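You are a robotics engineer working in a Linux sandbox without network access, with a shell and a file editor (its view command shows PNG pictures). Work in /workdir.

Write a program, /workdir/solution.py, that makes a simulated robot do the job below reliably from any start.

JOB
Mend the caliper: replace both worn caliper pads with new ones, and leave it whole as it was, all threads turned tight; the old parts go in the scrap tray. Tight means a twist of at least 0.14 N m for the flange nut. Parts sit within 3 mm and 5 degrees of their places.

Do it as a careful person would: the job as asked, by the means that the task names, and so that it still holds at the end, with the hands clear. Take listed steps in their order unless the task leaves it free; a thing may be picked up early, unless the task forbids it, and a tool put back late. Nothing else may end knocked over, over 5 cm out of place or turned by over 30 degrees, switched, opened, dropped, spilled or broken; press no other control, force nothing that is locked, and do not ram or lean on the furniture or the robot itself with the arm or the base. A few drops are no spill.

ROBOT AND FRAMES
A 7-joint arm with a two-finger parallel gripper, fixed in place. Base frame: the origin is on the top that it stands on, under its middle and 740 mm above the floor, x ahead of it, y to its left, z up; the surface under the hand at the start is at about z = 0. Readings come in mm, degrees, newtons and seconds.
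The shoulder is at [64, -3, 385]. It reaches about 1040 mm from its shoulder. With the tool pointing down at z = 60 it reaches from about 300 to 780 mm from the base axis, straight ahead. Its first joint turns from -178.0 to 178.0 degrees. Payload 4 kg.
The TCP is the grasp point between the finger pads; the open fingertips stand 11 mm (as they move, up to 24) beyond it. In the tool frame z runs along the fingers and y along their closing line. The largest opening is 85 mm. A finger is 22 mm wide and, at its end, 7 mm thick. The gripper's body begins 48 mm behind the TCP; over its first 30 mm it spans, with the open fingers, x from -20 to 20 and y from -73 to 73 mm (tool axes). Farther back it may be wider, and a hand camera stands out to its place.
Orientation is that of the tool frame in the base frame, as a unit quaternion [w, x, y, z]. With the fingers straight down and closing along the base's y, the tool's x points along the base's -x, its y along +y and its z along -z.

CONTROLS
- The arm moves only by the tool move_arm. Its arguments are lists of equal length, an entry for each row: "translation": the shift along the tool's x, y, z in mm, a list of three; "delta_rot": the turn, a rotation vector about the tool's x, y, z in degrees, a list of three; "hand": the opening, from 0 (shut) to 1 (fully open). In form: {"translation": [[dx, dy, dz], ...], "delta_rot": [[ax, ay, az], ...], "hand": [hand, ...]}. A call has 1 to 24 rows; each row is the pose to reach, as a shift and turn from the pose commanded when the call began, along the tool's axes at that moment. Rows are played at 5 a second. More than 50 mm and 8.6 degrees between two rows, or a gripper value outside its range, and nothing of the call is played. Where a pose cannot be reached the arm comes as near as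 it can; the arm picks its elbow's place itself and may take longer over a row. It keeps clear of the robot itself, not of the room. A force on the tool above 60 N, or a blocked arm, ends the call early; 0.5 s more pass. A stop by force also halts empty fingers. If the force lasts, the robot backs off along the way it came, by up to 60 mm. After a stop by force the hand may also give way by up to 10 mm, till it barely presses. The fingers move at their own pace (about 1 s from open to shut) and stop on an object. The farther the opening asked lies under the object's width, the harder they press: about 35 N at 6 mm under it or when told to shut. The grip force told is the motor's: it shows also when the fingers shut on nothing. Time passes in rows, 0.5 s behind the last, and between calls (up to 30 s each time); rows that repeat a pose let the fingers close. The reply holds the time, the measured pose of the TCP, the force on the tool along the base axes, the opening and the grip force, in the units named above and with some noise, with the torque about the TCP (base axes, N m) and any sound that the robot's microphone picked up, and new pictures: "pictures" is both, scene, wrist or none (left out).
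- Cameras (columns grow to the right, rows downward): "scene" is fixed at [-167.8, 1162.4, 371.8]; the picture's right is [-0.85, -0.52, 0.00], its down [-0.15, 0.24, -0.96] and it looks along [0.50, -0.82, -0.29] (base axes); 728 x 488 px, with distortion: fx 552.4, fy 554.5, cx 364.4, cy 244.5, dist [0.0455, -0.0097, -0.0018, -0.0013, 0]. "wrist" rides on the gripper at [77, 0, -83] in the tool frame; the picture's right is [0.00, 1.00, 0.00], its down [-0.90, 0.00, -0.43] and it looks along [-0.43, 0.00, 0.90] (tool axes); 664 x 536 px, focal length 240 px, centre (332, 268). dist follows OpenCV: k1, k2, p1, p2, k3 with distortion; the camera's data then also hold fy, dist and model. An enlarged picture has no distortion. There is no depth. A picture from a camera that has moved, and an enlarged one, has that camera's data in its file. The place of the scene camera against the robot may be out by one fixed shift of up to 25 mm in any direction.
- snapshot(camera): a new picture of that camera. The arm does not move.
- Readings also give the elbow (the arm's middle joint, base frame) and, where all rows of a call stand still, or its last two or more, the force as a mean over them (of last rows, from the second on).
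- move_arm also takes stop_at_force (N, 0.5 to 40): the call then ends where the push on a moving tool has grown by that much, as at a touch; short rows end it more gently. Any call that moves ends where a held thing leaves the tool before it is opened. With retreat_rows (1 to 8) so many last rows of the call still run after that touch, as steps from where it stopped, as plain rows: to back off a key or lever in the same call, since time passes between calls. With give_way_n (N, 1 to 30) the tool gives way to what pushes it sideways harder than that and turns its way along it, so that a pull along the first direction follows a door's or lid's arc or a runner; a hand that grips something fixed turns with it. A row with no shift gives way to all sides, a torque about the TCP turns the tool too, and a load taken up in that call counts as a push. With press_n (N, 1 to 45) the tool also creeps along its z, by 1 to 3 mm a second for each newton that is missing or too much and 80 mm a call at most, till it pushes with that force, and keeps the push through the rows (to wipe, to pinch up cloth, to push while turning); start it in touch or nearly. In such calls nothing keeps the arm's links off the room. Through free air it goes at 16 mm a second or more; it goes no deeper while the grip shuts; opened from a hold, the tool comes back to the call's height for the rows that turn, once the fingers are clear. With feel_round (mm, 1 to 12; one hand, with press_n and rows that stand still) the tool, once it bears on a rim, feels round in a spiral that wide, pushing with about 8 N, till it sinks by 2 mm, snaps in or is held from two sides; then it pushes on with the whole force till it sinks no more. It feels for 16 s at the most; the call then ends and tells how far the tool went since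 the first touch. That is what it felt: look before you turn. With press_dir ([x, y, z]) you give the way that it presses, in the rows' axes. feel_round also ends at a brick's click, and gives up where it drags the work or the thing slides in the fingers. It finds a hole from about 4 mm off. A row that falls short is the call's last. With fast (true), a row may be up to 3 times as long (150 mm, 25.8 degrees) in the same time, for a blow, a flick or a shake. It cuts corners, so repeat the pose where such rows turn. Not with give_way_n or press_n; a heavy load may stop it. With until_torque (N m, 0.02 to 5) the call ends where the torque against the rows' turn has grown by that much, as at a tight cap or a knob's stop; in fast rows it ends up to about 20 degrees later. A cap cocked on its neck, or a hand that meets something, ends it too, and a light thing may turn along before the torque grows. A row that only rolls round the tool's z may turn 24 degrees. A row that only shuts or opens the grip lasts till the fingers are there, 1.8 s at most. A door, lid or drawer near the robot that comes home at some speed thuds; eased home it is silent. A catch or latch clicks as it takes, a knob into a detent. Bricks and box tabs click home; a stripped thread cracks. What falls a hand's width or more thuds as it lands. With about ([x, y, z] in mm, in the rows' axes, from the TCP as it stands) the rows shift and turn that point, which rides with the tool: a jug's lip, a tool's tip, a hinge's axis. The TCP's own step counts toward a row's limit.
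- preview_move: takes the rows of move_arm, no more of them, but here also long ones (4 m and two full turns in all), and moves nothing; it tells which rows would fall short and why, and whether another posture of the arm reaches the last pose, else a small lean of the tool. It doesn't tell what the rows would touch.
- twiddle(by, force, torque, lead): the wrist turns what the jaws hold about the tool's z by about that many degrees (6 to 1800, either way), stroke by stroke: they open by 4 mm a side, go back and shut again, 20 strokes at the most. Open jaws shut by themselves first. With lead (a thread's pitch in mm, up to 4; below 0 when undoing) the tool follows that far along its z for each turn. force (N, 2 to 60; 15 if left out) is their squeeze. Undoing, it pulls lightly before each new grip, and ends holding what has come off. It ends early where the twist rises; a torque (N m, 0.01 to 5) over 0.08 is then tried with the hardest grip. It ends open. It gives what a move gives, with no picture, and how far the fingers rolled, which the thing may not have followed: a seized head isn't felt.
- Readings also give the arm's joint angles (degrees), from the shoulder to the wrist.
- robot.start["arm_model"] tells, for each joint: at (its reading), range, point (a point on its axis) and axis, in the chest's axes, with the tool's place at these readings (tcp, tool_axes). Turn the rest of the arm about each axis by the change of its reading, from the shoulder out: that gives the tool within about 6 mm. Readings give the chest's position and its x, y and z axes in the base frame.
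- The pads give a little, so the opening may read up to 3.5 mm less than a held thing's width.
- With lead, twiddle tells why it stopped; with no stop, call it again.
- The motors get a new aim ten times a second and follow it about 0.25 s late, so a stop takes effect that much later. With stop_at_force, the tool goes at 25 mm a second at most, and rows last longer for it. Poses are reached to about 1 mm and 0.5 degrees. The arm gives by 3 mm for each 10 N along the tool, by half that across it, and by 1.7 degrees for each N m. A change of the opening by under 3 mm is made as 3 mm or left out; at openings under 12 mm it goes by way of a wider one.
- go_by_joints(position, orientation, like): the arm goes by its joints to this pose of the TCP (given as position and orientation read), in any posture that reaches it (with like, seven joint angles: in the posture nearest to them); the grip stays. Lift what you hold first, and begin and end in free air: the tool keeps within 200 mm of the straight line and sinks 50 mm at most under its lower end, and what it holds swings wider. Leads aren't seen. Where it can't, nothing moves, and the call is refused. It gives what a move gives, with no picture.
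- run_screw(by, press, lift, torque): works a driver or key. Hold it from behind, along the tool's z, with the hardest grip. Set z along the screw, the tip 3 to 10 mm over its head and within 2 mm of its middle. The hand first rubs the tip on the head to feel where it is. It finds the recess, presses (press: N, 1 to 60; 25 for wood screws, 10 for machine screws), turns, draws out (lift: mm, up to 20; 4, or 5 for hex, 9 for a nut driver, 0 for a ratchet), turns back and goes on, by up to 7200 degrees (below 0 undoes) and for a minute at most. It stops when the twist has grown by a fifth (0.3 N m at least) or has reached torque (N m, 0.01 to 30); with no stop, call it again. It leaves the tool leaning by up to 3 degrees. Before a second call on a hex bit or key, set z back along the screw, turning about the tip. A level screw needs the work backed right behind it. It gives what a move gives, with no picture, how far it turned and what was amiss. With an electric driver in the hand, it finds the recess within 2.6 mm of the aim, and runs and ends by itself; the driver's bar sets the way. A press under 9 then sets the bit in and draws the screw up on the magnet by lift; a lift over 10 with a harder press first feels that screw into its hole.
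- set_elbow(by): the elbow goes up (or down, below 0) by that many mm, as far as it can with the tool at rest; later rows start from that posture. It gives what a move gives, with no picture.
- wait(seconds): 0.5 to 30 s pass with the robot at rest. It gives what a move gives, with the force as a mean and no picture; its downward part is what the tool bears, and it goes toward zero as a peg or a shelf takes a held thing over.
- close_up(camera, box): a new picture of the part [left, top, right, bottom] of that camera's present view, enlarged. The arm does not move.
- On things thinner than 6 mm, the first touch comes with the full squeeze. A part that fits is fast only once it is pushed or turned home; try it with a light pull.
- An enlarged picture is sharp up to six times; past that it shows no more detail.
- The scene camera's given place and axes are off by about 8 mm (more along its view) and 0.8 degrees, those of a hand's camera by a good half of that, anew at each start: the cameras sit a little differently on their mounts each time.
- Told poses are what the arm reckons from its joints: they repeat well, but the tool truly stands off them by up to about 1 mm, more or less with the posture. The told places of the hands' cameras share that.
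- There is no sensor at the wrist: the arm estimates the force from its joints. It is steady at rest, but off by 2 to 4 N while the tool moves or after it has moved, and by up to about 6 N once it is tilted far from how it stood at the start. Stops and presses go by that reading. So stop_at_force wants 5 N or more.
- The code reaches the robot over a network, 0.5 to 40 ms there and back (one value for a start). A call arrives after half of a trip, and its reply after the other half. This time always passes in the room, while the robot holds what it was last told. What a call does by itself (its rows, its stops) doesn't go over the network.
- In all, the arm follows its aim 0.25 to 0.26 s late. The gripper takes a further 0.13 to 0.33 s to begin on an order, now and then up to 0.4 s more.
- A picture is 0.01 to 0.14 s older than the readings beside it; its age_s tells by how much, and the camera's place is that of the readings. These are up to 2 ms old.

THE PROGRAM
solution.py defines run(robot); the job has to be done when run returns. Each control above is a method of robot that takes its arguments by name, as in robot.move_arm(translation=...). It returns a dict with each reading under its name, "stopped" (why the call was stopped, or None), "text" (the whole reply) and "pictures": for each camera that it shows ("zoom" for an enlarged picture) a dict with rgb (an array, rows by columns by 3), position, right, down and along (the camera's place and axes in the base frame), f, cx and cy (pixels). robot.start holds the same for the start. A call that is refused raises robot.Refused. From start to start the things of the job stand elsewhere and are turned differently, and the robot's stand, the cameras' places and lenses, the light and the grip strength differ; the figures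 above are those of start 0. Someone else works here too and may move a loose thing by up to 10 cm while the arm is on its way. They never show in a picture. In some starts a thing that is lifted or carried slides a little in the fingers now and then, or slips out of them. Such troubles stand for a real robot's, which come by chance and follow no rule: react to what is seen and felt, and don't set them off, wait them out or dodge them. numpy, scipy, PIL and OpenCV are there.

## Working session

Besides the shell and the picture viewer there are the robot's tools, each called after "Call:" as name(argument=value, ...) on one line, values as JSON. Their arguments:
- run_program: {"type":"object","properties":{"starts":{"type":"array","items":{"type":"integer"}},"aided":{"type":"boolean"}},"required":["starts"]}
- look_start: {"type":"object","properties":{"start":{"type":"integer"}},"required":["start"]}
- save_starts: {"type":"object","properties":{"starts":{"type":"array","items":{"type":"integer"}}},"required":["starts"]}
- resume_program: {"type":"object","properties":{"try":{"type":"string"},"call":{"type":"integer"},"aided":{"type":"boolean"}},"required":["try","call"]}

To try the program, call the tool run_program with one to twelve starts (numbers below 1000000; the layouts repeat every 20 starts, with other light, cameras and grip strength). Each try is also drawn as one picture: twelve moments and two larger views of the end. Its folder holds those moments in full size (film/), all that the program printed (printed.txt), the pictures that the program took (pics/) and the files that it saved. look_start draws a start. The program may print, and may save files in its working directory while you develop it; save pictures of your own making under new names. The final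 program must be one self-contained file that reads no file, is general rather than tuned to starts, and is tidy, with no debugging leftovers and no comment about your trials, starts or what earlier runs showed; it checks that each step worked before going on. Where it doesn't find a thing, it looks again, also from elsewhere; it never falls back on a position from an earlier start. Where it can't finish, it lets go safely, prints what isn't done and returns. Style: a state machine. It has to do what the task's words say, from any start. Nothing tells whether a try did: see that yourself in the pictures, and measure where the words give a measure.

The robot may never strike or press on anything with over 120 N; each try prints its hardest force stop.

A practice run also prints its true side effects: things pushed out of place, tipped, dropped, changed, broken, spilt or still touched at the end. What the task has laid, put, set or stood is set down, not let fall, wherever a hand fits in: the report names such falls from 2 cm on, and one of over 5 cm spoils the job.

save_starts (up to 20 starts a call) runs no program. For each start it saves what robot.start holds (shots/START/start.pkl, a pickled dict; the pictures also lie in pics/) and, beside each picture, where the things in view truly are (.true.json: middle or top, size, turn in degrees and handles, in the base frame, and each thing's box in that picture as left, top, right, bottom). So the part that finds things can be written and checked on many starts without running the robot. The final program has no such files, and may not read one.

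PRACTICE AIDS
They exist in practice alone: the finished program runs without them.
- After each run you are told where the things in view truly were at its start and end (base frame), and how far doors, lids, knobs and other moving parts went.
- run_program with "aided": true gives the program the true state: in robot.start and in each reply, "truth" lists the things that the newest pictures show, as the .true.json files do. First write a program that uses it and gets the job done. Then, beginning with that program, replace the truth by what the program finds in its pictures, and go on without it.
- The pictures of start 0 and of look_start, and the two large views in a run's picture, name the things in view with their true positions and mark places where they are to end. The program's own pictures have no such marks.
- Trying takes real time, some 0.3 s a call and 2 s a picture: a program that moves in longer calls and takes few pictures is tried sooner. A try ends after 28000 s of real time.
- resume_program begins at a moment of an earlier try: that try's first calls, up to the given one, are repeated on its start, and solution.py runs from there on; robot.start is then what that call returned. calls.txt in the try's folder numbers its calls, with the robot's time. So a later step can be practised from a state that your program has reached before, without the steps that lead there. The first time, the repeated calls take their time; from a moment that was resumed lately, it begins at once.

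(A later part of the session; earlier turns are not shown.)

```bash
cd /workdir; sed -n 1,330p src/c_job.py
```

```text
# ------------------------------------------------------------------------------------------------------ the parts

class Grip(NamedTuple):
    place: np.ndarray  # of the hand, in the part's frame
    width: float
    effort: float  # grips with less are tried first

    @property
    def opening(self):
        return self.width + 13


def grip_at(tips, width, yaw, pitch=0.0, roll=0.0, effort=0.0):
    """A grip with the middle of the fingertips at a point of the part."""
    return Grip(pose(tips, yaw, pitch, roll) @ pose((0, 0, tip_depth(width))), width, effort)


class Seat(NamedTuple):
    place: np.ndarray
    slack: tuple = LEVEL  # how freely a part sits there
    depth: float = 0.0  # how far it goes in or over something on its way there
    tilt: float = 0.0  # about its lower edge while it is lowered

    @property
    def entry(self):
        return self.place @ pose(pitch=self.tilt)


def grounded(shape, place, floor):
    return raised(place, floor - apply(place, shape.corners)[:, 2].min())


def resting(shape, spot=(0, 0), yaw=0, pitch=0, floor=0):
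    """The pose of a shape with its middle over a spot and its lowest corner on a floor."""
    return grounded(shape, pose((*spot, 0), yaw, pitch) @ pose(-shape.middle), floor)


# Seats, in the caliper's frame.
STUDS = [Seat(pose((0, s * STUD_Y, NUT_Z + THREAD_TRAVEL)), THREADED, 6) for s in (-1, 1)]
SLOTS = [Seat(pose((s * SLOT_X, 0, SLOT_Z), 90 + 90 * s), SEATED, 46) for s in (-1, 1)]
BRIDGE = Seat(pose((0, 0, RETAINER_Z)), SEATED, 23)
NUT_PARKS = [Seat(pose((112, y, 0))) for y in (-100, -150, -200, -250)]
RETAINER_PARKS = [Seat(resting(RETAINER, spot)) for spot in ((120, 21), (120, -150), (-88, 0))]
PAD_PARKS = [Seat(resting(NEW_PAD, spot, -90 * side, 90 * side))
             for spot in ((110, -250), (110, -300), (-20, -320)) for side in (1, -1)]
# These are in the tray's frame, turned so that x points toward the caliper.
TRAY_SEATS = [Seat(resting(WORN_PAD, (x, 0), 90 - 90 * side, 90 * side, TRAY_FLOOR), tilt=-21 * side)
              for x in (-38, 34) for side in (1, -1)]


class Kind(NamedTuple):
    name: str
    shape: Shape
    period: int  # the turn about z that leaves it as it was
    lookalikes: tuple  # turns about z that change its looks only a little
    fallen: float  # the pitch at which it lies after a fall
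    seats: list
    parks: list
    grips: list
    reach: float = 4  # how far its edges are sought from where they should be
    held_slack: tuple = GRIPPED


NUT_GRIPS = [grip_at((0, 0, 2.6), NUT_FLATS, yaw) for yaw in range(0, 360, 60)]
BAR_GRIPS = [grip_at((0, 29 * side, 1.5), RETAINER_WIDTH, -90 * side) for side in (1, -1)]
FACE_GRIPS = [grip_at((0, 0, 48.7), PAD_THICKNESS, yaw) for yaw in (-90, 90)]
EDGE_GRIPS = [grip_at((depth * side, 0, height), TAB_WIDTH, 90 - 90 * side, -42, effort=effort) for side in (1, -1)
              for depth, height, effort in ((8.2, 54.9, 200), (3.8, 54.9, 500), (-5.6, 53.5, 800))]
BODY_GRIPS = [grip_at((depth, y, 22), PAD_HEIGHT, yaw, roll=-side * yaw, effort=500)
              for side, depth in ((1, 3), (-1, -1.5)) for y in (-36, 36) for yaw in (-90, 90)]
NUTS = Kind('flange nut', NUT, 60, (0, 20, 40), 0, STUDS, NUT_PARKS, NUT_GRIPS, 2, PINCHED)
RETAINERS = Kind('pad retainer', RETAINER, 180, (0,), 0, [BRIDGE], RETAINER_PARKS, BAR_GRIPS, 8)
WORN_PADS = Kind('worn pad', WORN_PAD, 360, (0, 180), 90, SLOTS, [], EDGE_GRIPS + BODY_GRIPS)
NEW_PADS = Kind('new pad', NEW_PAD, 360, (0, 180), 90, SLOTS, PAD_PARKS, FACE_GRIPS + EDGE_GRIPS + BODY_GRIPS)
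TRAYS = Kind('scrap tray', TRAY, 180, (0, 90), 0, [], [], [], 8)


class Thread(Enum):
    JAMMED = auto()
    FREE = auto()
    CAUGHT = auto()
    SNUG = auto()
    TIGHT = auto()


class Part:
    """A loose thing, with where it was last seen and how freely it sits there."""

    def __init__(self, kind):
        self.kind, self.shape, self.place, self.slack = kind, kind.shape, None, LEVEL
        self.thread = Thread.CAUGHT  # for a nut on a stud
        self.blocked = []  # the yaws of the hand at which the fingers met something on their way to it

    @property
    def corners(self):
        return apply(self.place, self.shape.corners)

    @property
    def middle(self):
        return apply(self.place, self.shape.middle)


# -------------------------------------------------------------------------------------------------------- the job

SURE, CERTAIN = 0.3, 0.45  # agreements of a fit
HOVER = 55.0  # the height from which a part is measured before it is gripped
PRISED = 1.3  # how far a seated nut has to force the jaws apart
MOST_STEPS, MOST_TROUBLES = 80, 14


class State(Enum):
    FIND_CALIPER = auto()
    CALIBRATE = auto()
    SURVEY = auto()
    CHOOSE = auto()
    UNDO_NUT = auto()
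    PARK = auto()
    SCRAP = auto()
    INSTALL = auto()
    RUN_DOWN_NUT = auto()
    SEAT_NUT = auto()
    TIGHTEN_NUT = auto()
    INSPECT = auto()
    RECOVER = auto()
    GIVE_UP = auto()
    DONE = auto()


class Job:
    """The state machine. Each state is the method of its name, which returns the next state or raises Trouble."""

    def __init__(self, robot):
        self.arm = Arm(robot)
        self.eye = Eye(self.arm)
        self.caliper, self.calibrated = None, False
        self.tray, self.retainer, self.stands = Part(TRAYS), Part(RETAINERS), []
        self.nuts, self.worn, self.new = ([Part(kind), Part(kind)] for kind in (NUTS, WORN_PADS, NEW_PADS))
        self.part = None  # the one being worked on
        self.grip = self.in_hand = None  # how it is held, and its pose in the hand's frame
        self.steps = self.troubles = 0

    def run(self):
        state = State.FIND_CALIPER
        while state is not State.DONE:
            try:
                state = getattr(self, state.name.lower())()
            except Trouble as trouble:
                print(f'{state.name}: {trouble}')
                self.troubles += 1
                state = State.RECOVER if self.troubles < MOST_TROUBLES else State.GIVE_UP

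    # What is where

    @property
    def board(self):
        return self.caliper[2, 3]

    def others(self, part):
        """The other parts whose places are known."""
        parts = (self.tray, self.retainer, *self.nuts, *self.worn, *self.new)
        return [other for other in parts if other is not part and other.place is not None]

    def things(self, without=None):
        """The shapes and poses of everything that is known."""
        return [(CALIPER, self.caliper)] + self.stands + [(part.shape, part.place) for part in self.others(without)]

    def held(self, part):
        return part is self.part and self.grip is not None

    def seated(self, part, seat):
        """Whether a part is in a seat of the caliper. A nut is at any height on its stud."""
        offset = inv(self.caliper @ seat.place) @ part.place
        aside, height, turn = norm(offset[:2, 3]), offset[2, 3], wrap(yaw_of(offset), part.kind.period)
        if part.kind is NUTS:
            home = aside < 5 and -THREAD_TRAVEL - 3 < height < 5
        else:
            home = aside < 4 and abs(height) < 2.5 and abs(turn) < 5
        return home and lean(offset) < 6 and not self.held(part)

    def fitted(self, part):
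        return any(self.seated(part, seat) for seat in part.kind.seats)

    def free_seats(self, part):
        return [seat for seat in part.kind.seats if not any(self.seated(other, seat) for other in self.others(part))]

    def on_caliper(self, part):
        return self.held(part) or (np.abs(apply(inv(self.caliper), part.middle)[:2]) < (60, 100)).all()

    def scrapped(self, pad):
        return not self.held(pad) and (np.abs(apply(inv(self.tray.place), pad.corners)) < (88, 93, 45)).all()

    def landed(self, part, place):
        """A pose of a part, brought down on the tray's floor, the board or the bench."""
        middle, floor = apply(place, part.shape.middle), self.board
        if BOARD.distance(apply(inv(self.caliper), [middle]) * (1, 1, 0)) > 0.1:
            floor -= BOARD_TOP
        elif self.tray in self.others(part) and (np.abs(apply(inv(self.tray.place), middle)[:2]) < 85).all():
            floor += TRAY_FLOOR
        return grounded(part.shape, place, floor)

    def thread_left(self, nut):
        """How far a nut on a stud stands above the retainer."""
        return apply(inv(self.caliper), nut.place[:3, 3])[2] - NUT_Z

    # Looking

    def measure(self, part, guess, slack, anew=False):
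        """Fits a part to an enlarged view, near a guess or from a rough one: the agreement, its pose and the slack."""
        view = self.eye.look(apply(guess, part.shape.corners))
        if slack is THREADED:
            caliper = self.caliper_in(view)
            stud = min((caliper @ seat.place for seat in STUDS), key=lambda place: apart(place, guess))
            guess = pose((*stud[:2, 3], guess[2, 3]), yaw_of(guess))
        guesses = [guess @ pose(yaw=turn) for turn in (part.kind.lookalikes if anew or part.kind is NUTS else (0,))]
        if slack is LEVEL:
            guesses = [self.landed(part, guess) for guess in guesses]
        reach = 8 if anew and slack in (LEVEL, LOOSE) else part.kind.reach
        return *best_fit(part.shape, guesses, [view], slack, reach, self.things(part)), slack

    def caliper_in(self, view):
        """The caliper as seen from the present posture of the arm, which is what counts for a close fit."""
        return fit(CALIPER, self.caliper, [view], CLAMPED, 4, self.things()[1:])

    def sight(self, part):
        """Measures a part near where it was, and tells whether it is there."""
        if part.place is None:
            return False
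        score, place, _ = self.measure(part, part.place, part.slack)
        if score > SURE:
            part.place = place
        return score > SURE

    def search(self, part):
        """Measures a part at the likely places in view: upright, in its free seats, fallen, and on the caliper."""
        view, kind, others = self.eye.whole(), part.kind, self.things(part)

        def possible(place):
            points = apply(place, kind.shape.skin)
            unclaimed = all(apart(place, other) > 12 for shape, other in others if shape is kind.shape)
            return unclaimed and self.room(points, part) > -6 and view.shows(points, others).mean() > 0.3

        def by_outline(pitch, floor, slack):
            postures = [resting(kind.shape, (0, 0), yaw, pitch, floor) for yaw in range(0, kind.period, 4)]
            for place in islice(filter(possible, likely_places(view, kind.shape, postures, self.caliper)), 3):
                yield self.measure(part, place, slack, anew=True)

        yield from by_outline(0, 0, LEVEL)
        if part.place is not None:
            for seat in self.free_seats(part):
                yield self.measure(part, self.caliper @ seat.place, seat.slack, anew=True)
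            for floor in (0, RETAINER_Z):
                yield from by_outline(kind.fallen, floor, LOOSE)

    def sightings(self, part):
        """Searches from above where a part was, and then from above the whole board."""
        near = [] if part.place is None else [lookout(part.middle, 240, *how) for how in ((20, 120), (110,), (-70,))]
        board = [lookout(apply(self.caliper, (0, y, 0)), height, wrist)
                 for y, height, wrist in ((0, 380, 110), (-200, 300, 20), (180, 300, 20), (0, 300, -70))]
        for hand in filter(self.arm.reaches, near + board):
            self.travel(hand, FULL_OPENING)
            if part.place is not None:
                yield self.measure(part, part.place, part.slack)
            yield from self.search(part)

    def locate(self, part):
        """Finds a part where it was, or else goes on looking till it is certain or there is nowhere left to look."""
        if self.sight(part):
            return
        best = (SURE, None, None)
        for sighting in self.sightings(part):
            best = max(best, sighting, key=lambda entry: entry[0])
            if best[0] > CERTAIN:
                break
        if best[1] is None:
            raise Trouble(f'the {part.kind.name} is nowhere to be seen')
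        _, part.place, part.slack = best

    def measure_held(self):
        """Measures how the part sits in the fingers, where it may have slid."""
        part, hand = self.part, self.arm.hand
        if not self.arm.holds(self.grip.width):
            raise Trouble(f'the {part.kind.name} has left the fingers')
        view, pivot = self.eye.look(apply(hand @ self.in_hand, part.shape.corners)), pose((0, 0, -15))
        guesses = [raised(view.hand @ self.in_hand, -drop) for drop in (0, 5, 10)]
        score, part.place = best_fit(part.shape, guesses, [view], part.kind.held_slack, min(part.kind.reach, 4),
                                     self.things(part), view.hand @ pivot)
        if score > SURE:
            self.in_hand = inv(view.hand) @ part.place

    # Moving parts

    def travel(self, hand, opening=None):
        """Moves the hand over everything. The fingers go to the opening only if they are empty."""
        if self.grip:
            self.arm.travel(hand, [apply(self.in_hand, self.part.shape.corners)])
            self.part.place = self.arm.hand @ self.in_hand
        else:
            self.arm.travel(hand, opening=opening)

    def room(self, points, part):
        """By how much some points keep clear of everything but one part."""
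        things = self.things(part) + [(BOARD, self.caliper), (LEAFLET, self.caliper)]
        return min(shape.distance(apply(inv(place), points)).min() for shape, place in things)

    def hand_fits(self, hand, grip, part):
        points = apply(hand, np.vstack([hand_shape(grip.opening).skin, CAMERA_HOUSING.skin]))
        within_range = lean(hand) < 55 and abs(wrist_angle(hand)) < 168 and self.arm.reaches(hand)
        return within_range and self.room(points, part) > -0.5

    def plan(self, part, seats):
        """The easiest grip that suits both where the part is and one of the seats, and that seat."""
        options = []
        for grip in [self.grip._replace(place=inv(self.in_hand))] if self.grip else part.kind.grips:
            for rank, seat in enumerate(seats):
                for turn in range(0, 360, part.kind.period):
                    turned = seat._replace(place=seat.place @ pose(yaw=turn))
                    hands = [turned.entry @ grip.place] + ([] if self.grip else [part.place @ grip.place])
                    failures = sum(abs(wrap(yaw_of(hands[-1]) - yaw, 180)) < 20 for yaw in part.blocked)
                    effort = grip.effort + 50 * rank + 100 * failures + sum(map(strain, hands))
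                    options.append((effort, grip, turned, hands))
        for _, grip, seat, hands in sorted(options, key=lambda option: option[0]):
            if all(self.hand_fits(hand, grip, part) for hand in hands):
                return grip, seat
        raise NoWay(f'there is no way to take the {part.kind.name} where it is to go')

    def take(self, part, seats):
        """Picks a part up so that it can go to one of the seats."""
        for _ in range(3):
```

```bash
cd /workdir; sed -n 330,800p src/c_job.py
```

```text
        for _ in range(3):
            grip, before = self.plan(part, seats)[0], part.place
            self.travel(raised(part.place @ grip.place, HOVER), grip.opening)
            self.locate(part)
            if apart(part.place, before) < 10 and apart(self.arm.hand, raised(before @ grip.place, HOVER)) < 5:
                break
        else:
            raise Trouble(f'the {part.kind.name} is seen at a different place each time')
        grip = self.plan(part, seats)[0]
        self.arm.go(raised(part.place @ grip.place, HOVER - 10), opening=grip.opening)
        if self.arm.lower(part.place @ grip.place) > 2.5:
            part.blocked.append(yaw_of(self.arm.hand))
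            raise Trouble(f'the fingers met something above the {part.kind.name}')
        self.arm.set_fingers(0)
        if not self.arm.holds(grip.width):
            raise Trouble(f'the fingers missed the {part.kind.name}')
        self.in_hand = inv(grip.place)
        if not self.arm.pull(50 if part.slack is SEATED else 14):
            raise Trouble(f'the {part.kind.name} is stuck')
        self.grip = grip

    def put(self, part, seats):
        """Sets the held part down in one of the seats, feeling round a little if it doesn't go in."""
        seat = self.plan(part, seats)[1]
        for shift in ((0, 0), (0, 0), (1.2, 0), (-1.2, 0), (0, 1.2), (0, -1.2)):
            self.travel(raised(seat.entry @ inv(self.in_hand), seat.depth + 30))
            self.measure_held()
            target = seat.entry @ pose((*shift, 0)) @ inv(self.in_hand)
            if seat.depth:
                view = self.eye.look(apply(self.caliper, CALIPER.corners), 0)
                target = self.caliper_in(view) @ inv(self.caliper) @ target
            if self.arm.lower(target, seat.depth, beyond=8) < 3:
                break
            self.arm.go(raised(target, seat.depth + 10), step=5)
        else:
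            raise Trouble(f'the {part.kind.name} does not go down into its place')
        part.place, part.slack = seat.place, seat.slack
        self.let_go()
        self.locate(part)

    def let_go(self):
        self.arm.set_fingers(self.grip.opening)
        self.grip = None
        self.arm.go(raised(self.arm.hand, 20), step=10)
        self.arm.go(raised(self.arm.hand, HOVER - 20))

    def move(self, seats, frame):
        """Brings the part that is being worked on to one of some seats, which are given in a frame."""
        part, seats = self.part, [seat._replace(place=frame @ seat.place) for seat in seats]
        seats = [seat for seat in seats if seat.depth or self.room(apply(seat.place, part.shape.skin), part) > -0.5]
        if not self.grip:
            self.take(part, seats)
        self.put(part, seats)

    # Turning nuts

    def close_in_on_nut(self, wrist):
        """Puts the open fingers round the nut on its stud, with the wrist near an angle."""
        nut = self.part

        def hand():
            hands = [nut.place @ grip.place for grip in NUT_GRIPS]
            return min(hands, key=lambda option: abs(wrist_angle(option) - wrist))

        self.travel(raised(hand(), 40), NUT_GRIPS[0].opening)
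        self.measure_nut()
        if self.arm.lower(hand()) > 2.5:
            raise Trouble('the fingers met something above the flange nut')

    def measure_nut(self):
        nut = self.part
        if not self.sight(nut) or not self.fitted(nut):
            raise Trouble('the flange nut is not on its stud')

    def turn_nut(self, way, strokes):
        """Gives the nut some strokes, and tells how far it is seen to have gone."""
        nut = self.part
        before = self.thread_left(nut)
        for _ in range(strokes):
            self.arm.stroke(way, NUT_GRIPS[0].opening)
        self.arm.go(raised(self.arm.hand, 40))
        nut.place = raised(nut.place, np.clip(before - way * strokes * STROKE / 360 * THREAD_PITCH,
                                              0, THREAD_TRAVEL) - before)
        self.measure_nut()
        return way * (before - self.thread_left(nut))

    def turn_till_prised(self, step, dwell=0.0):
        """Screws the nut down in steps, and tells whether it came to resist so much that it prised the jaws apart."""
        self.close_in_on_nut(120)
        self.arm.set_fingers(0)
        if not self.arm.holds(NUT_FLATS):
            raise Trouble('the fingers missed the flange nut')
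        gaps = [self.arm.gap]
        while len(gaps) <= min(240 / step, 20) and gaps[-1] < min(gaps) + PRISED:
            self.arm.screw(step, dwell * (self.arm.reading['gripper_force'] < 30))
            gaps.append(self.arm.gap)
        self.arm.set_fingers(NUT_GRIPS[0].opening)
        self.turn_nut(1, 0)
        return gaps[-1] >= min(gaps) + PRISED

    # The states

    def find_caliper(self):
        """Looks round, well clear of the wall and of the robot's post, till several views agree on the caliper."""
        for swing in (np.clip(bearing(self.arm.hand), 35, 65), 10, 80, -30):
            spot = apply(pose(yaw=swing), (450, 0, 0))
            sightings = [self.sight_caliper(lookout(spot, 390, wrist, 0)) for wrist in (135, 45, -45, -135)]
            support = [sum(score for score, other in sightings if apart(place, other) < 35) for _, place in sightings]
            if max(support) > 0.42:
                score, self.caliper = self.sight_caliper(lookout(sightings[np.argmax(support)][1][:3, 3], 300, -135))
                if score > 0.15:
                    return State.CALIBRATE
        raise Trouble('the caliper is nowhere to be seen')

    def sight_caliper(self, hand):
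        """The caliper's likeliest pose as seen from a pose of the hand, after how well it fits."""
        self.arm.travel(hand)
        guess = likeliest_caliper(self.eye.whole())
        view = self.eye.look(apply(guess, CALIPER.corners), 40)
        return best_fit(CALIPER, [guess], [view], LEVEL, 16, [(RETAINER, raised(guess, RETAINER_Z))])

    def calibrate(self):
        """Looks at the caliper from four sides and at the fingers, to learn how the camera really sits."""
        views, finger_views = [], []
        for wrist, height, opening in ((-135, 230, 85), (-45, 200, 50), (45, 230, 30), (135, 200, 30)):
            self.arm.travel(lookout(self.caliper[:3, 3], height, wrist), opening=opening)
            views.append(self.eye.look(apply(self.caliper, CALIPER.corners)))
            finger_views.append(self.eye.look(apply(self.arm.hand, prism(oblong(-11, 11, -opening / 2, opening / 2),
                                                                         -25, 15)), 18))
        correction, self.caliper = calibrate(views, finger_views, self.caliper)
        retainer = [(RETAINER, raised(self.caliper, RETAINER_Z))]
        if min(agreement(CALIPER, self.caliper, [view], retainer) for view in views) < 0.2:
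            raise Trouble('the views of the caliper do not agree')
        self.eye.mount, self.calibrated = self.eye.mount @ correction, True
        self.eye.balance(views[1], CALIPER, self.caliper, retainer)
        return State.SURVEY

    def survey(self):
        """Finds the tray and the new pads; the other parts are where the caliper holds them."""
        self.locate(self.tray)
        if apply(inv(self.caliper), self.tray.middle)[1] < 0:
            self.caliper = self.caliper @ pose(yaw=180)
        for pad in self.new:
            self.locate(pad)
        for part, seat in zip((self.retainer, *self.nuts, *self.worn), (BRIDGE, *STUDS, *SLOTS)):
            part.place, part.slack = self.caliper @ seat.place, seat.slack
        for nut in self.nuts:
            nut.place = raised(nut.place, -THREAD_TRAVEL)
        self.stands = [(STAND, pad.place) for pad in self.new]
        return State.CHOOSE

    def open_steps(self):
        """The steps that are still to do, in their order, each with its part."""
        pads_due = sorted((pad for pad in self.new if not self.fitted(pad)), key=lambda pad: lean(pad.place) > 20)
        retainer_due = pads_due or not self.fitted(self.retainer)
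        steps = []
        for nut in filter(self.on_caliper, self.nuts):
            if retainer_due or nut.thread in (Thread.JAMMED, Thread.FREE):
                threaded = self.fitted(nut) and nut.thread is not Thread.FREE
                steps.append((State.UNDO_NUT if threaded else State.PARK, nut))
        if pads_due and self.on_caliper(self.retainer):
            steps.append((State.PARK, self.retainer))
        steps += [(State.SCRAP, pad) for pad in self.worn if not self.scrapped(pad)]
        steps += [(State.INSTALL, pad) for pad in pads_due]
        if retainer_due:
            steps.append((State.INSTALL, self.retainer))
        for nut in self.nuts:
            if retainer_due or not self.fitted(nut):
                steps.append((State.INSTALL, nut))
            elif nut.thread is Thread.SNUG:
                steps.append((State.TIGHTEN_NUT, nut))
            elif nut.thread is not Thread.TIGHT:
                steps.append((State.RUN_DOWN_NUT if self.thread_left(nut) > 3 else State.SEAT_NUT, nut))
        return steps

    def choose(self):
        """Picks the next step; what is in the hand is dealt with first."""
        steps = [step for step in self.open_steps() if not self.grip or self.held(step[1])]
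        state, self.part = steps[0] if steps else (State.INSPECT, None)
        self.steps += 1
        return state if self.steps < MOST_STEPS else State.GIVE_UP

    def undo_nut(self):
        self.close_in_on_nut(-120)
        way_left = THREAD_TRAVEL - self.thread_left(self.part)
        self.turn_nut(-1, max(int(way_left / THREAD_PITCH * 360 / STROKE), 0) + 3)
        if self.thread_left(self.part) < THREAD_TRAVEL - 1.5:
            raise Trouble('the flange nut has not come up its thread')
        self.part.thread = Thread.FREE
        return State.CHOOSE

    def park(self):
        """Sets a part down on the board. A nut that proves to be stuck is undone further."""
        self.part.thread = Thread.CAUGHT
        self.move(self.part.kind.parks, self.caliper)
        return State.CHOOSE

    def scrap(self):
        """Lays a worn pad in the tray, nearly flat, with the hand leaning toward the caliper."""
        self.travel(lookout(self.tray.middle, 240, 20, 130))
        for part in [self.tray] + [pad for pad in self.worn if not self.on_caliper(pad)]:
            self.locate(part)
        if self.scrapped(self.part):
            return State.CHOOSE
        toward = np.degrees(np.arctan2(*(self.caliper[:3, 3] - self.tray.middle)[1::-1]))
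        frame = pose(self.tray.place[:3, 3], toward + wrap(yaw_of(self.tray.place) - toward, 90))
        self.move(TRAY_SEATS, frame)
        if not self.scrapped(self.part):
            raise Trouble('the worn pad is not in the tray')
        return State.CHOOSE

    def install(self):
        """Puts a new pad, the retainer or a nut in its seat. One that lies awkwardly is first parked."""
        try:
            self.move(self.free_seats(self.part), self.caliper)
        except NoWay:
            return State.PARK
        if not self.fitted(self.part):
            raise Trouble(f'the {self.part.kind.name} is not in its seat')
        return State.CHOOSE

    def run_down_nut(self):
        """Screws the nut down to just above the retainer, with an early look at whether the thread has caught."""
        self.close_in_on_nut(120)
        left = self.thread_left(self.part)
        strokes = 3 if left > THREAD_TRAVEL - 1.5 else max(int((left - 1) / THREAD_PITCH * 360 / STROKE), 1)
        if self.turn_nut(1, strokes) < 0.3 * strokes:
            self.part.thread = Thread.JAMMED
            raise Trouble('the flange nut does not go down its thread')
        return State.CHOOSE

    def seat_nut(self):
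        if self.turn_till_prised(20):
            if self.thread_left(self.part) > 2.5:
                self.part.thread = Thread.JAMMED
                raise Trouble('the flange nut binds above the retainer')
            self.part.thread = Thread.SNUG
        return State.CHOOSE

    def tighten_nut(self):
        """Prising the jaws apart takes 0.2 N m or more, and a weak grip is given time to draw the nut up further."""
        self.part.thread = Thread.TIGHT if self.turn_till_prised(3, dwell=10) else Thread.CAUGHT
        return State.CHOOSE

    def inspect(self):
        """Looks everything over once more and leaves the hand clear."""
        self.travel(lookout(self.tray.middle, 240, 20, 130), FULL_OPENING)
        for part in (self.tray, *self.worn):
            self.locate(part)
        self.travel(lookout(self.caliper[:3, 3], 220, 20, 10))
        for part in (self.retainer, *self.new, *self.nuts):
            self.locate(part)
        if self.open_steps():
            raise Trouble('not everything is as it should be')
        self.travel(raised(self.arm.hand, 100))
        return State.DONE

    def recover(self):
        """Gets the hand clear and finds out what has become of the part."""
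        if self.grip and not self.arm.holds(self.grip.width):
            self.grip, self.part.place, self.part.slack = None, self.arm.hand @ self.in_hand, LEVEL
        if not self.grip:
            self.arm.set_fingers(min(max(self.arm.gap + 12, 20), FULL_OPENING))
        self.arm.go(raised(self.arm.hand, np.clip(250 - self.arm.hand[2, 3], 0, HOVER)), step=10)
        if not self.calibrated:
            return State.FIND_CALIPER
        if self.retainer.place is None:
            return State.SURVEY
        if self.part and not self.grip:
            self.locate(self.part)
        return State.CHOOSE

    def give_up(self):
        """Sets down what is held, gets the hand clear and tells what isn't done."""
        try:
            if self.grip and self.arm.holds(self.grip.width):
                self.travel(pose(apply(self.caliper, (115, -200, 190))) @ pose(-self.arm.hand[:3, 3]) @ self.arm.hand)
                self.arm.lower(raised(self.arm.hand, self.board - self.part.corners[:, 2].min()), beyond=10)
            self.arm.set_fingers(min(self.arm.gap + 15, FULL_OPENING))
            self.grip = None
            self.arm.go(raised(self.arm.hand, 120), step=15)
        except Trouble as trouble:
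            print(f'The hand may not be clear: {trouble}')
        if self.retainer.place is None:
            print('Not done: the whole job')
        else:
            steps = [f"{state.name.lower().replace('_', ' ')} ({part.kind.name})" for state, part in self.open_steps()]
            print('Not done:', ', '.join(steps) or 'the last inspection')
        return State.DONE


def run(robot):
    Job(robot).run()
```

```bash
cd /workdir; cat dev/t11.py; echo ------; cat dev/t12.py; echo -----; cat dev/pv.py; echo ----; cat lg.sh sm.sh dev/ed.py; ls dev runs
```

```text
import warnings; warnings.simplefilter('ignore')
from prog import *
import pickle,time
np.set_printoptions(legacy='1.25',suppress=True,linewidth=200,precision=0)
def six(M): return np.r_[M[:3,3],lean(M),wrist_angle(C@M)].round(0)
class R:
    start=pickle.load(open('/workdir/shots/0/start.pkl','rb'))
    def snapshot(s,**k): return s.start
def attempt(j,part,seats):
    seats=[s._replace(place=C@s.place) for s in seats]
    seats=[s for s in seats if s.depth or j.room(apply(s.place,part.shape.skin),part)>-.5]
    try: g,s=j.plan(part,seats)
    except NoWay: return None
    i=[x is g for x in part.kind.grips].index(True)
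    r=f"g{i} {six(inv(C)@part.place@g.place)}->{six(inv(C)@s.entry@g.place)}"; part.place=s.place; return r
STATES={'toppled':pose((-36.6,-232,37.6),0,122.5),'toppled2':pose((38.4,-232,37.6),0,122.5),
 'back':grounded(NEW_PAD,pose((-50,-230,0),0,-103),0),'back2':grounded(NEW_PAD,pose((24,-230,0),0,-90),14),'flatback':resting(NEW_PAD,(-90,-230),8,-90),'top':resting(NEW_PAD,(20,0),5,90,74),'top2':resting(NEW_PAD,(-20,0),5,-90,74)}
for xy in ((225,430),(275,530)):
  for name,st in STATES.items():
   for other in (0,1):
    j=Job(R()); C=j.caliper=pose((*xy,12)); j.tray.place=C@pose((0,250,0))
    j.stands=[(STAND,C@pose((x,-230,0))) for x in (-45,30)]
    j.retainer.place=C@RETAINER_PARKS[0].place
    for n,s in zip(j.nuts,NUT_PARKS): n.place=C@s.place
    for n,s in zip(j.worn,TRAY_SEATS[::2]): n.place=j.tray.place@pose(yaw=-90)@s.place
    if not name.startswith('top') or name.startswith('topp'): j.new[1].place=C@SLOTS[other].place
    elif other: continue
    p=j.new[0]; p.place=C@st; t=time.time()
    out=[attempt(j,p,j.free_seats(p))]
    if not out[0]: out=[attempt(j,p,PAD_PARKS)]; out.append(attempt(j,p,j.free_seats(p)))
    print(xy,name,other,*out,f'{time.time()-t:.1f}s'.replace('. ',' '))
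------
import warnings; warnings.simplefilter('ignore')
from prog import *
import pickle,time
np.set_printoptions(legacy='1.25',suppress=True,linewidth=200,precision=0)
def six(M): return np.r_[M[:3,3],lean(M),wrist_angle(C@M)].round(0)
class R:
    start=pickle.load(open('/workdir/shots/0/start.pkl','rb'))
    def snapshot(s,**k): return s.start
def attempt(j,part,seats):
    seats=[s._replace(place=C@s.place) for s in seats]
    seats=[s for s in seats if s.depth or j.room(apply(s.place,part.shape.skin),part)>-.5]
    try: g,s=j.plan(part,seats)
    except NoWay: return None
    i=[x is g for x in part.kind.grips].index(True)
    r=f"g{i} {six(inv(C)@part.place@g.place)}->{six(inv(C)@s.entry@g.place)}"; part.place=s.place; return r
STATES={'toppled':pose((-36.6,-232,37.6),0,122.5),'toppled2':pose((38.4,-232,37.6),0,122.5),
 'back':grounded(NEW_PAD,pose((-50,-230,0),0,-103),0),'back2':grounded(NEW_PAD,pose((24,-230,0),0,-90),14),'flatback':resting(NEW_PAD,(-90,-230),8,-90),'top':resting(NEW_PAD,(20,0),5,90,74),'top2':resting(NEW_PAD,(-20,0),5,-90,74)}
for name in ('toppled','back'):
    j=Job(R()); C=j.caliper=pose((225,430,12)); j.stands=[(STAND,C@pose((x,-230,0))) for x in (-45,30)]
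    p=j.new[0]; p.place=C@STATES[name]
    for i,g in enumerate(NEW_PADS.grips):
        h=p.place@g.place
        if lean(h)>60: continue
        P=apply(h,np.vstack([hand_shape(g.opening).skin,CAMERA_HOUSING.skin]))
        D=[s.distance(apply(inv(q),P)) for s,q in j.things(p)+[(BOARD,C)]]
        k=np.argmin([d.min() for d in D])
        print(name,i,six(inv(C)@h),j.arm.reaches(h),[round(float(d.min()),1) for d in D],apply(inv(h),P[D[k].argmin()]).round(0), round(wrist_angle(C@PAD_PARKS[name=='back'].place@g.place)))
-----
"""pv.py run:pic ... -> /tmp/m.png with the logged fits"""
import sys,pickle,importlib
from prog import *
from data import show
np.set_printoptions(legacy='1.25',suppress=True,linewidth=200,precision=2)
SH={'caliper':CALIPER,'nut':NUT,'ret':RETAINER,'new':NEW_PAD,'worn':WORN_PAD,'tray':TRAY}
_C={}
def six(M): return np.r_[M[:3,3],Rotation.from_matrix(M[:3,:3]).as_euler('ZYX',degrees=True)].round(1)
def pics(run):
    if run not in _C:
        if len(_C)>3: _C.clear()
        _C[run]=pickle.load(open(f'/workdir/runs/{run}/pics.pkl','rb'))
    return _C[run]
def view(run,n):
    e=pics(run)[n]; pic=dict(e,rgb=cv2.imdecode(np.frombuffer(e['jpg'],np.uint8),1))
    return View(pic,e['camera'],e['white'],e['hand'],e['gap']),e
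def draw(view,items,others=(),gamma=.8):
    im=np.uint8(255*(np.clip(view.image,0,255)/255)**gamma).copy()
    for sh,pl in items:
        t=Trace(view,sh,pl,1,others)
        if len(t.points):
            for q,o in zip(view.project(t.points),t.outline): cv2.circle(im,tuple(np.int32(q*16)),16,(255,0,0) if o else (0,255,255),-1,cv2.LINE_AA,4)
    return im
if __name__=='__main__':
    ims=[]
    for a in sys.argv[1:]:
        run,ns=a.split(':')
        for n in ns.split(','):
            v,e=view(run,int(n)); f=e.get('fits',[])
            im=draw(v,[(SH[x[0]],x[1]) for x in f],[(SH[a],b) for a,b in f[0][3]] if f else ())
            cv2.putText(im,f'{run} {n}',(5,20),0,.7,(255,255,255),2); ims.append(im)
    show(ims,cols=min(4,len(ims)),scale=.62 if len(ims)>2 else .9)
----
#!/bin/bash
sed -E 's/ +/ /g; s/\[ /[/g; s/ \]/]/g; s/\. / /g; s/\.\]/]/g; s/-0([] ])/0\1/g' /workdir/runs/$1/log.txt | cut -c1-170
#!/bin/bash
# sm.sh runprefix : troubles, big errors, final nut turns
for d in /workdir/runs/$1_*; do r=$(basename $d); echo "$r F=$(grep -m1 'fingers 0' $d/log.txt | awk '{print $NF}') nuts $(grep 'fit nut' $d/log.txt | tail -2 | sed -E 's/.*pic [0-9]+ [0-9.]+ \[//; s/\].*//' | awk '{printf "z%.1f past%.0f ", $3, (720-$4)%60}') minscore $(grep -E 'fit (nut|ret|new|worn|tray)' $d/log.txt | grep -v '<<<<' | awk '{print $6,$3}' | sort -n | head -1)"; /workdir/lg.sh $r | grep -E '!!|SOUND|Traceback' | cut -c1-130 | head -8; /workdir/lg.sh $r | grep '<<<<' | grep -v 'fit caliper' | awk '$6>0.3' | cut -c1-110 | head -4; done
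def edit(p,*pairs):
    s=open(p).read()
    for a,b in pairs:
        assert a in s,(p,a)
        s=s.replace(a,b)
    open(p,'w').write(s)
dev:
base.py
c1.py
c2.py
c3.py
col2.py
colours.py
core.py
data.py
e1.py
e2.py
e3.py
e4.py
e5.py
e6.py
e7.py
e8.py
ed.py
engine.py
geo.pkl
geo0.py
geo1.py
geo2.py
geo3.py
geo4.py
geo5.py
geo6.py
geo7.py
k1.py
k2.py
k3.py
k4.py
k5.py
k6.py
k7.py
k8.py
k9.py
m1.py
model0.py
mont.py
prog.py
pv.py
reg.py
s1.py
s2.py
t1.py
t10.py
t11.py
t12.py
t2.py
t3.py
t4.py
t5.py
t6.py
t7.py
t8.py
t9.py
wrap.py
x1.py

runs:
002_start0
003_start0
004_start0
005_start0
005_start4
006_start0
007_start0
008_start1
008_start2
008_start3
008_start4
008_start5
008_start6
008_start7
008_start8
009_start1
009_start2
009_start3
009_start4
009_start5
009_start6
009_start7
009_start8
010_start3
010_start8
011_start2
011_start8
012_start0
013_start2
013_start3
013_start8
014_start10
014_start11
014_start12
014_start13
014_start14
014_start15
014_start16
014_start17
014_start2
014_start4
014_start8
014_start9
017_start11
017_start13
017_start15
017_start17
017_start2
017_start21
017_start32
017_start35
017_start4
017_start44
017_start47
017_start9
018_start17
018_start32
019_start17
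020_start17
021_start13
021_start15
022_start17
023_start21
023_start28
023_start44
023_start45
023_start46
023_start47
023_start49
023_start53
023_start57
023_start58
024_start44
024_start45
024_start46
```

```bash
cd /workdir/dev; python3 t12.py; python3 t11.py; cd ..; ./lg.sh 024_start44 | sed -n '/INSTALL/,$p' | head -60; grep -n "" runs/024_start44/calls.txt | sed -n '1,5p;$p'
```

```text
toppled 8 [  -8. -268.   42.   33.   44.] True [77.0, 26.0, -2.3, 6.2] [-5. 43. -8.] -39
toppled 9 [  -8. -268.   42.   33. -136.] True [130.2, 26.0, -1.0, 6.2] [  9. -42. -10.] 141
toppled 10 [  -8. -196.   42.   33.   34.] True [18.0, 26.0, -1.0, 6.2] [  9.  42. -10.] -32
toppled 11 [  -8. -196.   42.   33. -146.] True [73.0, 26.0, -2.3, 6.2] [ -5. -43.  -8.] 148
back 12 [ -76. -266.   32.   13.   28.] False [78.0, 5.4, 48.1, 5.2] [  1. -35. -20.] 148
back 13 [ -76. -266.   32.   13. -152.] False [128.2, 5.4, 48.1, 5.2] [  1.  35. -20.] -32
back 14 [ -76. -194.   32.   13.   21.] False [32.2, 5.4, 48.1, 5.2] [  1. -35. -20.] 141
back 15 [ -76. -194.   32.   13. -159.] False [74.2, 5.4, 48.1, 5.2] [  1.  35. -20.] -39
(225, 430) toppled 0 None None 0.4s
(225, 430) toppled 1 None None 0.4s
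(225, 430) toppled2 0 g10 [  67. -196.   42.   33.   45.]->[ 146. -239.   32.    0.  -32.] g3 [ 110. -290.   26.   48.   63.]->[ 32.  -0. 101.  42. -65.] 0.2s
(225, 430) toppled2 1 g10 [  67. -196.   42.   33.   45.]->[ 146. -239.   32.    0.  -32.] g3 [ 110. -290.   26.   48.   63.]->[-32.   0. 101.  42. 107.] 0.2s
(225, 430) back 0 None None 0.3s
(225, 430) back 1 None None 0.3s
(225, 430) back2 0 g6 [ -49. -230.   29.   48.  -60.]->[  8.   0. 101.  42. 112.] 0.0s
(225, 430) back2 1 g6 [ -49. -230.   29.   48.  -60.]->[ -8.  -0. 101.  42. -70.] 0.0s
(225, 430) flatback 0 g6 [-129. -235.   15.   48.  -72.]->[  8.   0. 101.  42. 112.] 0.0s
(225, 430) flatback 1 g6 [-129. -235.   15.   48.  -72.]->[ -8.  -0. 101.  42. -70.] 0.0s
(225, 430) top 0 g2 [ 59.   3.  95.  48. 122.]->[-28.   0. 101.  42. 108.] 0.0s
(225, 430) top2 0 g7 [-58.  -3.  98.  48. -71.]->[ -1.   0.  99.  42. 111.] 0.1s
(275, 530) toppled 0 None None 0.4s
(275, 530) toppled 1 None None 0.4s
(275, 530) toppled2 0 g10 [  67. -196.   42.   33.   40.]->[ 146. -239.   32.    0.  -39.] g3 [ 110. -290.   26.   48.   54.]->[ 32.  -0. 101.  42. -65.] 0.2s
(275, 530) toppled2 1 g10 [  67. -196.   42.   33.   40.]->[ 146. -239.   32.    0.  -39.] g3 [ 110. -290.   26.   48.   54.]->[-32.   0. 101.  42. 109.] 0.2s
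(275, 530) back 0 g14 [ -76. -194.   32.   13.   22.]->[  74. -239.   23.    0.  135.] g7 [ 110. -288.   24.   48.   53.]->[ -1.   0.  99.  42. 112.] 0.3s
(275, 530) back 1 g14 [ -76. -194.   32.   13.   22.]->[  74. -239.   23.    0.  135.] g7 [ 110. -288.   24.   48.   53.]->[  1.  -0.  99.  42. -68.] 0.2s
(275, 530) back2 0 g6 [ -49. -230.   29.   48.  -61.]->[  8.   0. 101.  42. 113.] 0.0s
(275, 530) back2 1 g6 [ -49. -230.   29.   48.  -61.]->[ -8.  -0. 101.  42. -69.] 0.0s
(275, 530) flatback 0 g6 [-129. -235.   15.   48.  -66.]->[  8.   0. 101.  42. 113.] 0.0s
(275, 530) flatback 1 g6 [-129. -235.   15.   48.  -66.]->[ -8.  -0. 101.  42. -69.] 0.0s
(275, 530) top 0 g10 [  6.  35. 106.   0.  26.]->[ 146. -239.   32.    0.  -39.] g3 [ 110. -290.   26.   48.   54.]->[-32.   0. 101.  42. 109.] 0.2s
(275, 530) top2 0 g7 [-58.  -3.  98.  48. -68.]->[ -1.   0.  99.  42. 112.] 0.1s
399 == INSTALL
404 fit new pic 46 0.70 [-44.9 -229.6 0 0 0 0] err [0.6 0.1 0] tilt 0
409 lower short 0.5 lateral [-0.2 0.4] hand [-45.1 -229.2 73.4 -90.1 0 -0.2] F [0.0, -1.8, 1.8]
411 fingers 0 4.8 21.2
414 !! INSTALL: stopped in row 4: the held thing left the tool; the commanded pose is now the measured one
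414 == RECOVER
415 fingers 20 19.9 0.0
416 fit new pic 47 0.07 [-33 -230.8 0.1 0 0.1 0.1] err [-15.4 0.8 18] tilt 122 <<<<
419 fit new pic 48 0.07 [-51.3 -232.3 0.1 0 0.1 0.1] err [-33.7 -0.7 18] tilt 122 <<<<
419 fit new pic 50 0.12 [-30.3 -232.3 0 180 0 0] err [-23.8 -0.6 18] tilt 122 <<<<
419 fit new pic 51 0.12 [-30.3 -232.3 0 180 0 0] err [-23.8 -0.6 18] tilt 122 <<<<
419 fit new pic 52 0.12 [-30.3 -232.3 0 180 0 0] err [-23.8 -0.6 18] tilt 122 <<<<
426 fit new pic 53 0.07 [-51.9 -233.8 0.1 0 0.1 0.1] err [-34.3 -2.2 18] tilt 122 <<<<
426 fit new pic 55 0.13 [-33.3 -233.7 0 179.9 0 0] err [-26.7 -2 18] tilt 122 <<<<
426 fit new pic 56 0.11 [-32.7 -232.7 0 0 0 0] err [-15.2 -1 18] tilt 122 <<<<
426 fit new pic 57 0.13 [-6.6 -227.4 0 0 0 0] err [10.9 4.2 18] tilt 122 <<<<
426 fit new pic 58 0.08 [-19.6 -0.2 28 0 0 0] err [-2.1 231.4 46] tilt 122 <<<<
426 fit new pic 59 0.07 [18.5 -0.3 27.3 -179.9 0 0] err [-22 229.4 27.2] tilt 0 <<<<
436 fit new pic 60 0.07 [-34.3 -231.9 0.1 0 0.1 0.1] err [-16.7 -0.3 18] tilt 122 <<<<
436 fit new pic 62 0.36 [-38.8 -232.2 13.5 91.9 90 91.9] err [6.3 -0.5 -7] tilt 122 <<<<
436 fit new pic 63 0.16 [-32.4 -233.3 0 180 0 0] err [-25.9 -1.6 18] tilt 122 <<<<
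436 fit new pic 64 0.15 [-32.4 -233.3 0 180 0 0] err [-25.9 -1.6 18] tilt 122 <<<<
436 fit new pic 65 0.11 [-20.8 -0.4 27.4 -0.6 0 0] err [-3.2 231.2 45.3] tilt 122 <<<<
446 fit new pic 66 0.10 [-34.3 -228.4 0.1 -0.3 0.1 0.1] err [-16.7 3.2 18] tilt 122 <<<<
446 fit new pic 68 0.27 [-38.1 -239.6 13.5 93.8 90 93.8] err [6.9 -7.9 -7] tilt 122 <<<<
446 fit new pic 69 0.11 [-31.5 -246.6 0 -178.9 0 0] err [-25 -15.1 18] tilt 122 <<<<
446 fit new pic 70 0.12 [-31.5 -255.4 0 -178.9 0 0] err [-25 -23.8 18] tilt 122 <<<<
446 fit new pic 71 0.12 [-20.4 -1.1 27.9 0 0 0] err [-2.8 230.5 45.8] tilt 122 <<<<
446 fit new pic 72 0.10 [18.9 -0.9 28.2 -179.9 0 0] err [-21.5 228.8 28.2] tilt 0 <<<<
455 fit new pic 73 0.06 [-33.7 -229.5 0.1 0 0.1 0.1] err [-16.1 2.1 18] tilt 122 <<<<
455 fit new pic 75 0.40 [-39.5 -232.6 13.5 -102 90 -102] err [5.5 -0.9 -7] tilt 122 <<<<
455 fit new pic 76 0.27 [3.3 -233.2 13.5 -108.4 90 73.2] err [-17.7 -0.7 -7] tilt 122 <<<<
455 fit new pic 77 0.05 [-0.4 -225.1 0 0 0 0] err [17.1 6.6 18] tilt 122 <<<<
462 fit new pic 78 0.00 [-45.7 -229.5 0.1 0 0.1 0.1] err [-28.2 2.2 18] tilt 122 <<<<
462 fit new pic 80 0.09 [-4.4 -191.4 0 -35.8 0 0] err [12.1 37 18] tilt 122 <<<<
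462 fit new pic 81 0.23 [28 -162 0 3.2 0 0] err [-1.5 68 0] tilt 0 <<<<
462 fit new pic 82 0.15 [4.4 -256.2 13.5 -90.4 90 89.5] err [-16.6 -24.6 -7] tilt 122 <<<<
462 fit new pic 83 0.09 [-19.2 -1 28.7 0 0 0] err [-1.7 230.6 46.6] tilt 122 <<<<
462 fit new pic 84 0.09 [18.8 1 27 -179.8 0 0] err [-21.7 230.6 26.9] tilt 0 <<<<
470 fit new pic 85 0.07 [-29.6 -205.5 0.1 -5 0.1 0.1] err [-12.1 25.7 18] tilt 122 <<<<
470 fit new pic 87 0.25 [-40.8 -240.8 13.5 -126.4 90 -126.3] err [4.2 -9.2 -7] tilt 122 <<<<
470 fit new pic 88 0.19 [3.1 -242.3 13.5 -84.7 90 95.3] err [-17.9 -10.6 -7] tilt 122 <<<<
470 fit new pic 89 0.09 [-21.3 -190.7 0 -132.7 0 0] err [-13 36.9 18] tilt 122 <<<<
470 fit new pic 90 0.07 [-18.8 -1.4 28.2 0.1 0 0] err [-1.3 230.3 46.2] tilt 122 <<<<
470 fit new pic 91 0.07 [21.1 0.4 27.9 -179.8 0 0] err [-19.4 230 27.8] tilt 0 <<<<
470 == INSTALL
470 !! INSTALL: there is no way to take the new pad where it is to go
470 == RECOVER
477 fingers 85.0 85.3 0.0
478 fit new pic 92 0.26 [-40.7 -243 13.5 -106.6 90 -106.6] err [4.3 -11.3 -7] tilt 122 <<<<
481 fit new pic 93 0.37 [-39 -232.3 13.5 -106.8 90 -106.7] err [6 -0.6 -7] tilt 122 <<<<
481 fit new pic 95 0.15 [-32.4 -232.1 0 179.9 0 0] err [-25.9 -0.4 18] tilt 122 <<<<
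481 fit new pic 96 0.38 [-39 -232.4 13.5 -97.8 90 -97.8] err [6 -0.8 -7] tilt 122 <<<<
481 fit new pic 97 0.15 [-32.4 -232.1 0 179.9 0 0] err [-25.9 -0.4 18] tilt 122 <<<<
488 fit new pic 98 0.36 [-38.5 -232 13.5 -124.2 90 -124.2] err [6.5 -0.3 -7] tilt 122 <<<<
488 fit new pic 100 0.36 [-38.5 -231.8 13.5 -118.9 90 -118.9] err [6.5 -0.2 -7] tilt 122 <<<<
488 fit new pic 101 0.15 [-32.3 -232.9 0 -179.8 0 0] err [-25.7 -1.2 18] tilt 122 <<<<
488 fit new pic 102 0.15 [-32.2 -233.1 0 -179.8 0 0] err [-25.7 -1.5 18] tilt 122 <<<<
488 fit new pic 103 0.10 [18 -0.7 27.1 -180 0 0] err [-22.5 229 27] tilt 0 <<<<
498 fit new pic 104 0.41 [-40.9 -232.2 13.5 -177 90 -176.9] err [4.1 -0.5 -7] tilt 122 <<<<
1:1 0.0 s snapshot
2:2 2.7 s move_arm
3:3 2.7 s snapshot
4:4 3.3 s close_up
5:5 7.7 s move_arm
348:348 598.6 s move_arm
```

```bash
cd /workdir; ./lg.sh 024_start44 | grep -vE 'gaps|fingers|lower' | sed -n '1,200p' | awk '$1<415' | cut -c1-120 | tail -50; grep -nE "^[0-9]+ 41[0-9]\." runs/024_start44/calls.txt; cat dev/c1.py | head -30
```

```text
3 fit caliper pic 1 0.33 [218 529 12 0.4 0 0] err [-7 -1 -0.1] tilt 0 <<<<
8 fit caliper pic 3 0.28 [223.9 537.6 12 0.3 0 0] err [-1.1 7.6 -0.1] tilt 0 <<<<
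12 fit caliper pic 5 0.39 [232.6 530.9 12 0.1 0 0] err [7.6 0.9 -0.1] tilt 0 <<<<
17 fit caliper pic 7 0.45 [226.2 522.6 12 0.2 0 0] err [1.2 -7.4 -0.1] tilt 0 <<<<
20 fit caliper pic 9 0.37 [226.1 520.9 12 0.3 0 0] err [1.1 -9.1 -0.1] tilt 0 <<<<
20 == CALIBRATE
34 mount [-0.7 2.9 7.3 0 -0.3 -0.3] caliper [225 529.7 12 0 0 0] white [1.02, 1.0, 0.97]
34 == SURVEY
36 fit tray pic 19 0.46 [-0.4 248.9 0 0 0 0] err [-0.4 -1.5 0] tilt 0
38 fit new pic 21 0.59 [-45 -229.9 0 0 0 0] err [0.5 -0.2 0] tilt 0
41 fit new pic 23 0.57 [30 -230.2 0 0.1 0 0] err [0.5 -0.5 0] tilt 0
41 == UNDO_NUT
51 caliper [0 0.1 0 0.1]
51 fit nut pic 24 0.69 [0 -70 87.4 59.5 0 0] err [0.1 -0.3 0.8] tilt 0
149 caliper [0.2 0.4 0 0.2]
149 fit nut pic 25 0.69 [0.4 -69.6 96.6 118.7 0 0] err [0.5 0.1 0.9] tilt 0
149 == PARK
153 caliper [0.3 0.1 0 0]
153 fit nut pic 26 0.52 [0.3 -69.8 96 119.2 0 0] err [0.3 -0.1 0.4] tilt 0
164 fit nut pic 27 0.55 in hand [0.4 0 -26.9 -120 0.7 1.3] err [-0.2 -1 -0.9] tilt 1
172 fit nut pic 28 0.78 [112.1 -99.2 0 120.6 0 0] err [0.2 -0.6 -0.6] tilt 0
172 == UNDO_NUT
178 caliper [0.3 0 0 0]
178 fit nut pic 29 0.49 [0.2 70 87.6 59.3 0 0] err [0.2 -0.4 0.9] tilt 0
284 caliper [0.1 0 0 0]
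284 fit nut pic 30 0.56 [-0.1 69.9 96.4 57.2 0 0] err [-0.1 -0.4 0.8] tilt 0
284 == PARK
288 caliper [0 0 0 0]
288 fit nut pic 31 0.72 [-0.1 70.1 96.7 59.1 0 0] err [-0.1 -0.3 1] tilt 0
300 fit nut pic 32 0.60 in hand [0.5 0 -28.5 -180 1.5 0] err [0 -0.7 -1] tilt 1
307 fit nut pic 33 0.76 [112.8 -149 0 60.5 0 0] err [-0.2 -0.3 -0.6] tilt 0
307 == PARK
311 fit ret pic 34 0.74 [-0.1 0.2 78.3 0 0 -0.2] err [-0.1 -0.1 -0.8] tilt 0
324 fit ret pic 35 0.61 in hand [30 -0.1 -25.5 90 0 -0.3] err [-0.1 -0.5 -0.9] tilt 1
332 fit ret pic 36 0.73 [119.8 21 6 0 0 0] err [-0.1 -0.3 0] tilt 0
332 == SCRAP
335 fit tray pic 37 0.66 [0.1 250.5 0 0 0 0] err [0.1 0.2 0] tilt 0
340 fit worn pic 38 0.56 [-19.9 -0.1 28 0.1 0 -0.1] err [0.6 -0.4 -0.1] tilt 0
357 fit worn pic 39 0.55 in hand [-41.9 -0.1 -59.8 0 41.2 -0.1] err [0 0.2 -0.6] tilt 69
365 fit worn pic 40 0.69 [-1.5 324.7 9.5 147.1 90 -123.3] err [-0.2 -0.6 -0.1] tilt 90
365 == SCRAP
369 fit tray pic 41 0.66 [-0.3 249.9 0 0 0 0] err [-0.3 -0.4 0] tilt 0
369 fit worn pic 42 0.64 [-1.6 325 9.5 147.2 90 -123.3] err [-0.2 -0.4 -0.1] tilt 90
374 fit worn pic 43 0.57 [19.8 -0.1 27.8 -179.9 0 0] err [-0.6 -0.4 -0.2] tilt 0
391 fit worn pic 44 0.46 in hand [-42.8 -0.2 -59.7 179.9 -42.6 0.2] err [0.2 0.1 -0.5] tilt 69
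399 fit worn pic 45 0.58 [-0.1 252 6.5 -31.6 -90 121.5] err [-0.1 0.6 -0.1] tilt 90
399 == INSTALL
404 fit new pic 46 0.70 [-44.9 -229.6 0 0 0 0] err [0.6 0.1 0] tilt 0
414 !! INSTALL: stopped in row 4: the held thing left the tool; the commanded pose is now the measured one
414 == RECOVER
183:183 410.7 s move_arm
184:184 412.2 s move_arm
185:185 413.5 s move_arm
186:186 415.0 s move_arm
187:187 416.5 s move_arm
188:188 416.5 s close_up
189:189 418.7 s move_arm
190:190 418.7 s close_up
191:191 419.2 s snapshot
import glob,os
from pv import *
TN={'caliper':'brake caliper','nut':'flange nut','ret':'pad retainer','new':'new caliper pad','worn':'worn caliper pad','tray':'scrap tray'}
def err(e,name,p):
    m=apply(p,SH[name].middle); t=[t for t in e['truth'] if t['name']==TN[name]]
    if not t: return None
    t=min(t,key=lambda t:norm(t['centre']-m)); return m-t['centre']
if __name__=='__main__':
    D={}
    for r in sorted(glob.glob('../runs/014_*')):
        run=os.path.basename(r)
        for n,e in enumerate(pics(run)):
            for name,p,s,others,g,sl in e.get('fits',[]):
                d=err(e,name,p)
                if d is None or norm(d)>2.2 or n<8: continue
                v,_=view(run,n); pts,cols=v.faces(SH[name],p,[(SH[a],b) for a,b in others])
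                if not len(pts): continue
                rgb=v.sample(v.project(pts))
                for c in set(cols):
                    x=rgb[cols==c]; x=x[np.random.permutation(len(x))[:120]]; D.setdefault(c,[]).append(x)
    pickle.dump({c:np.vstack(x) for c,x in D.items()},open('/tmp/cols.pkl','wb'))
```

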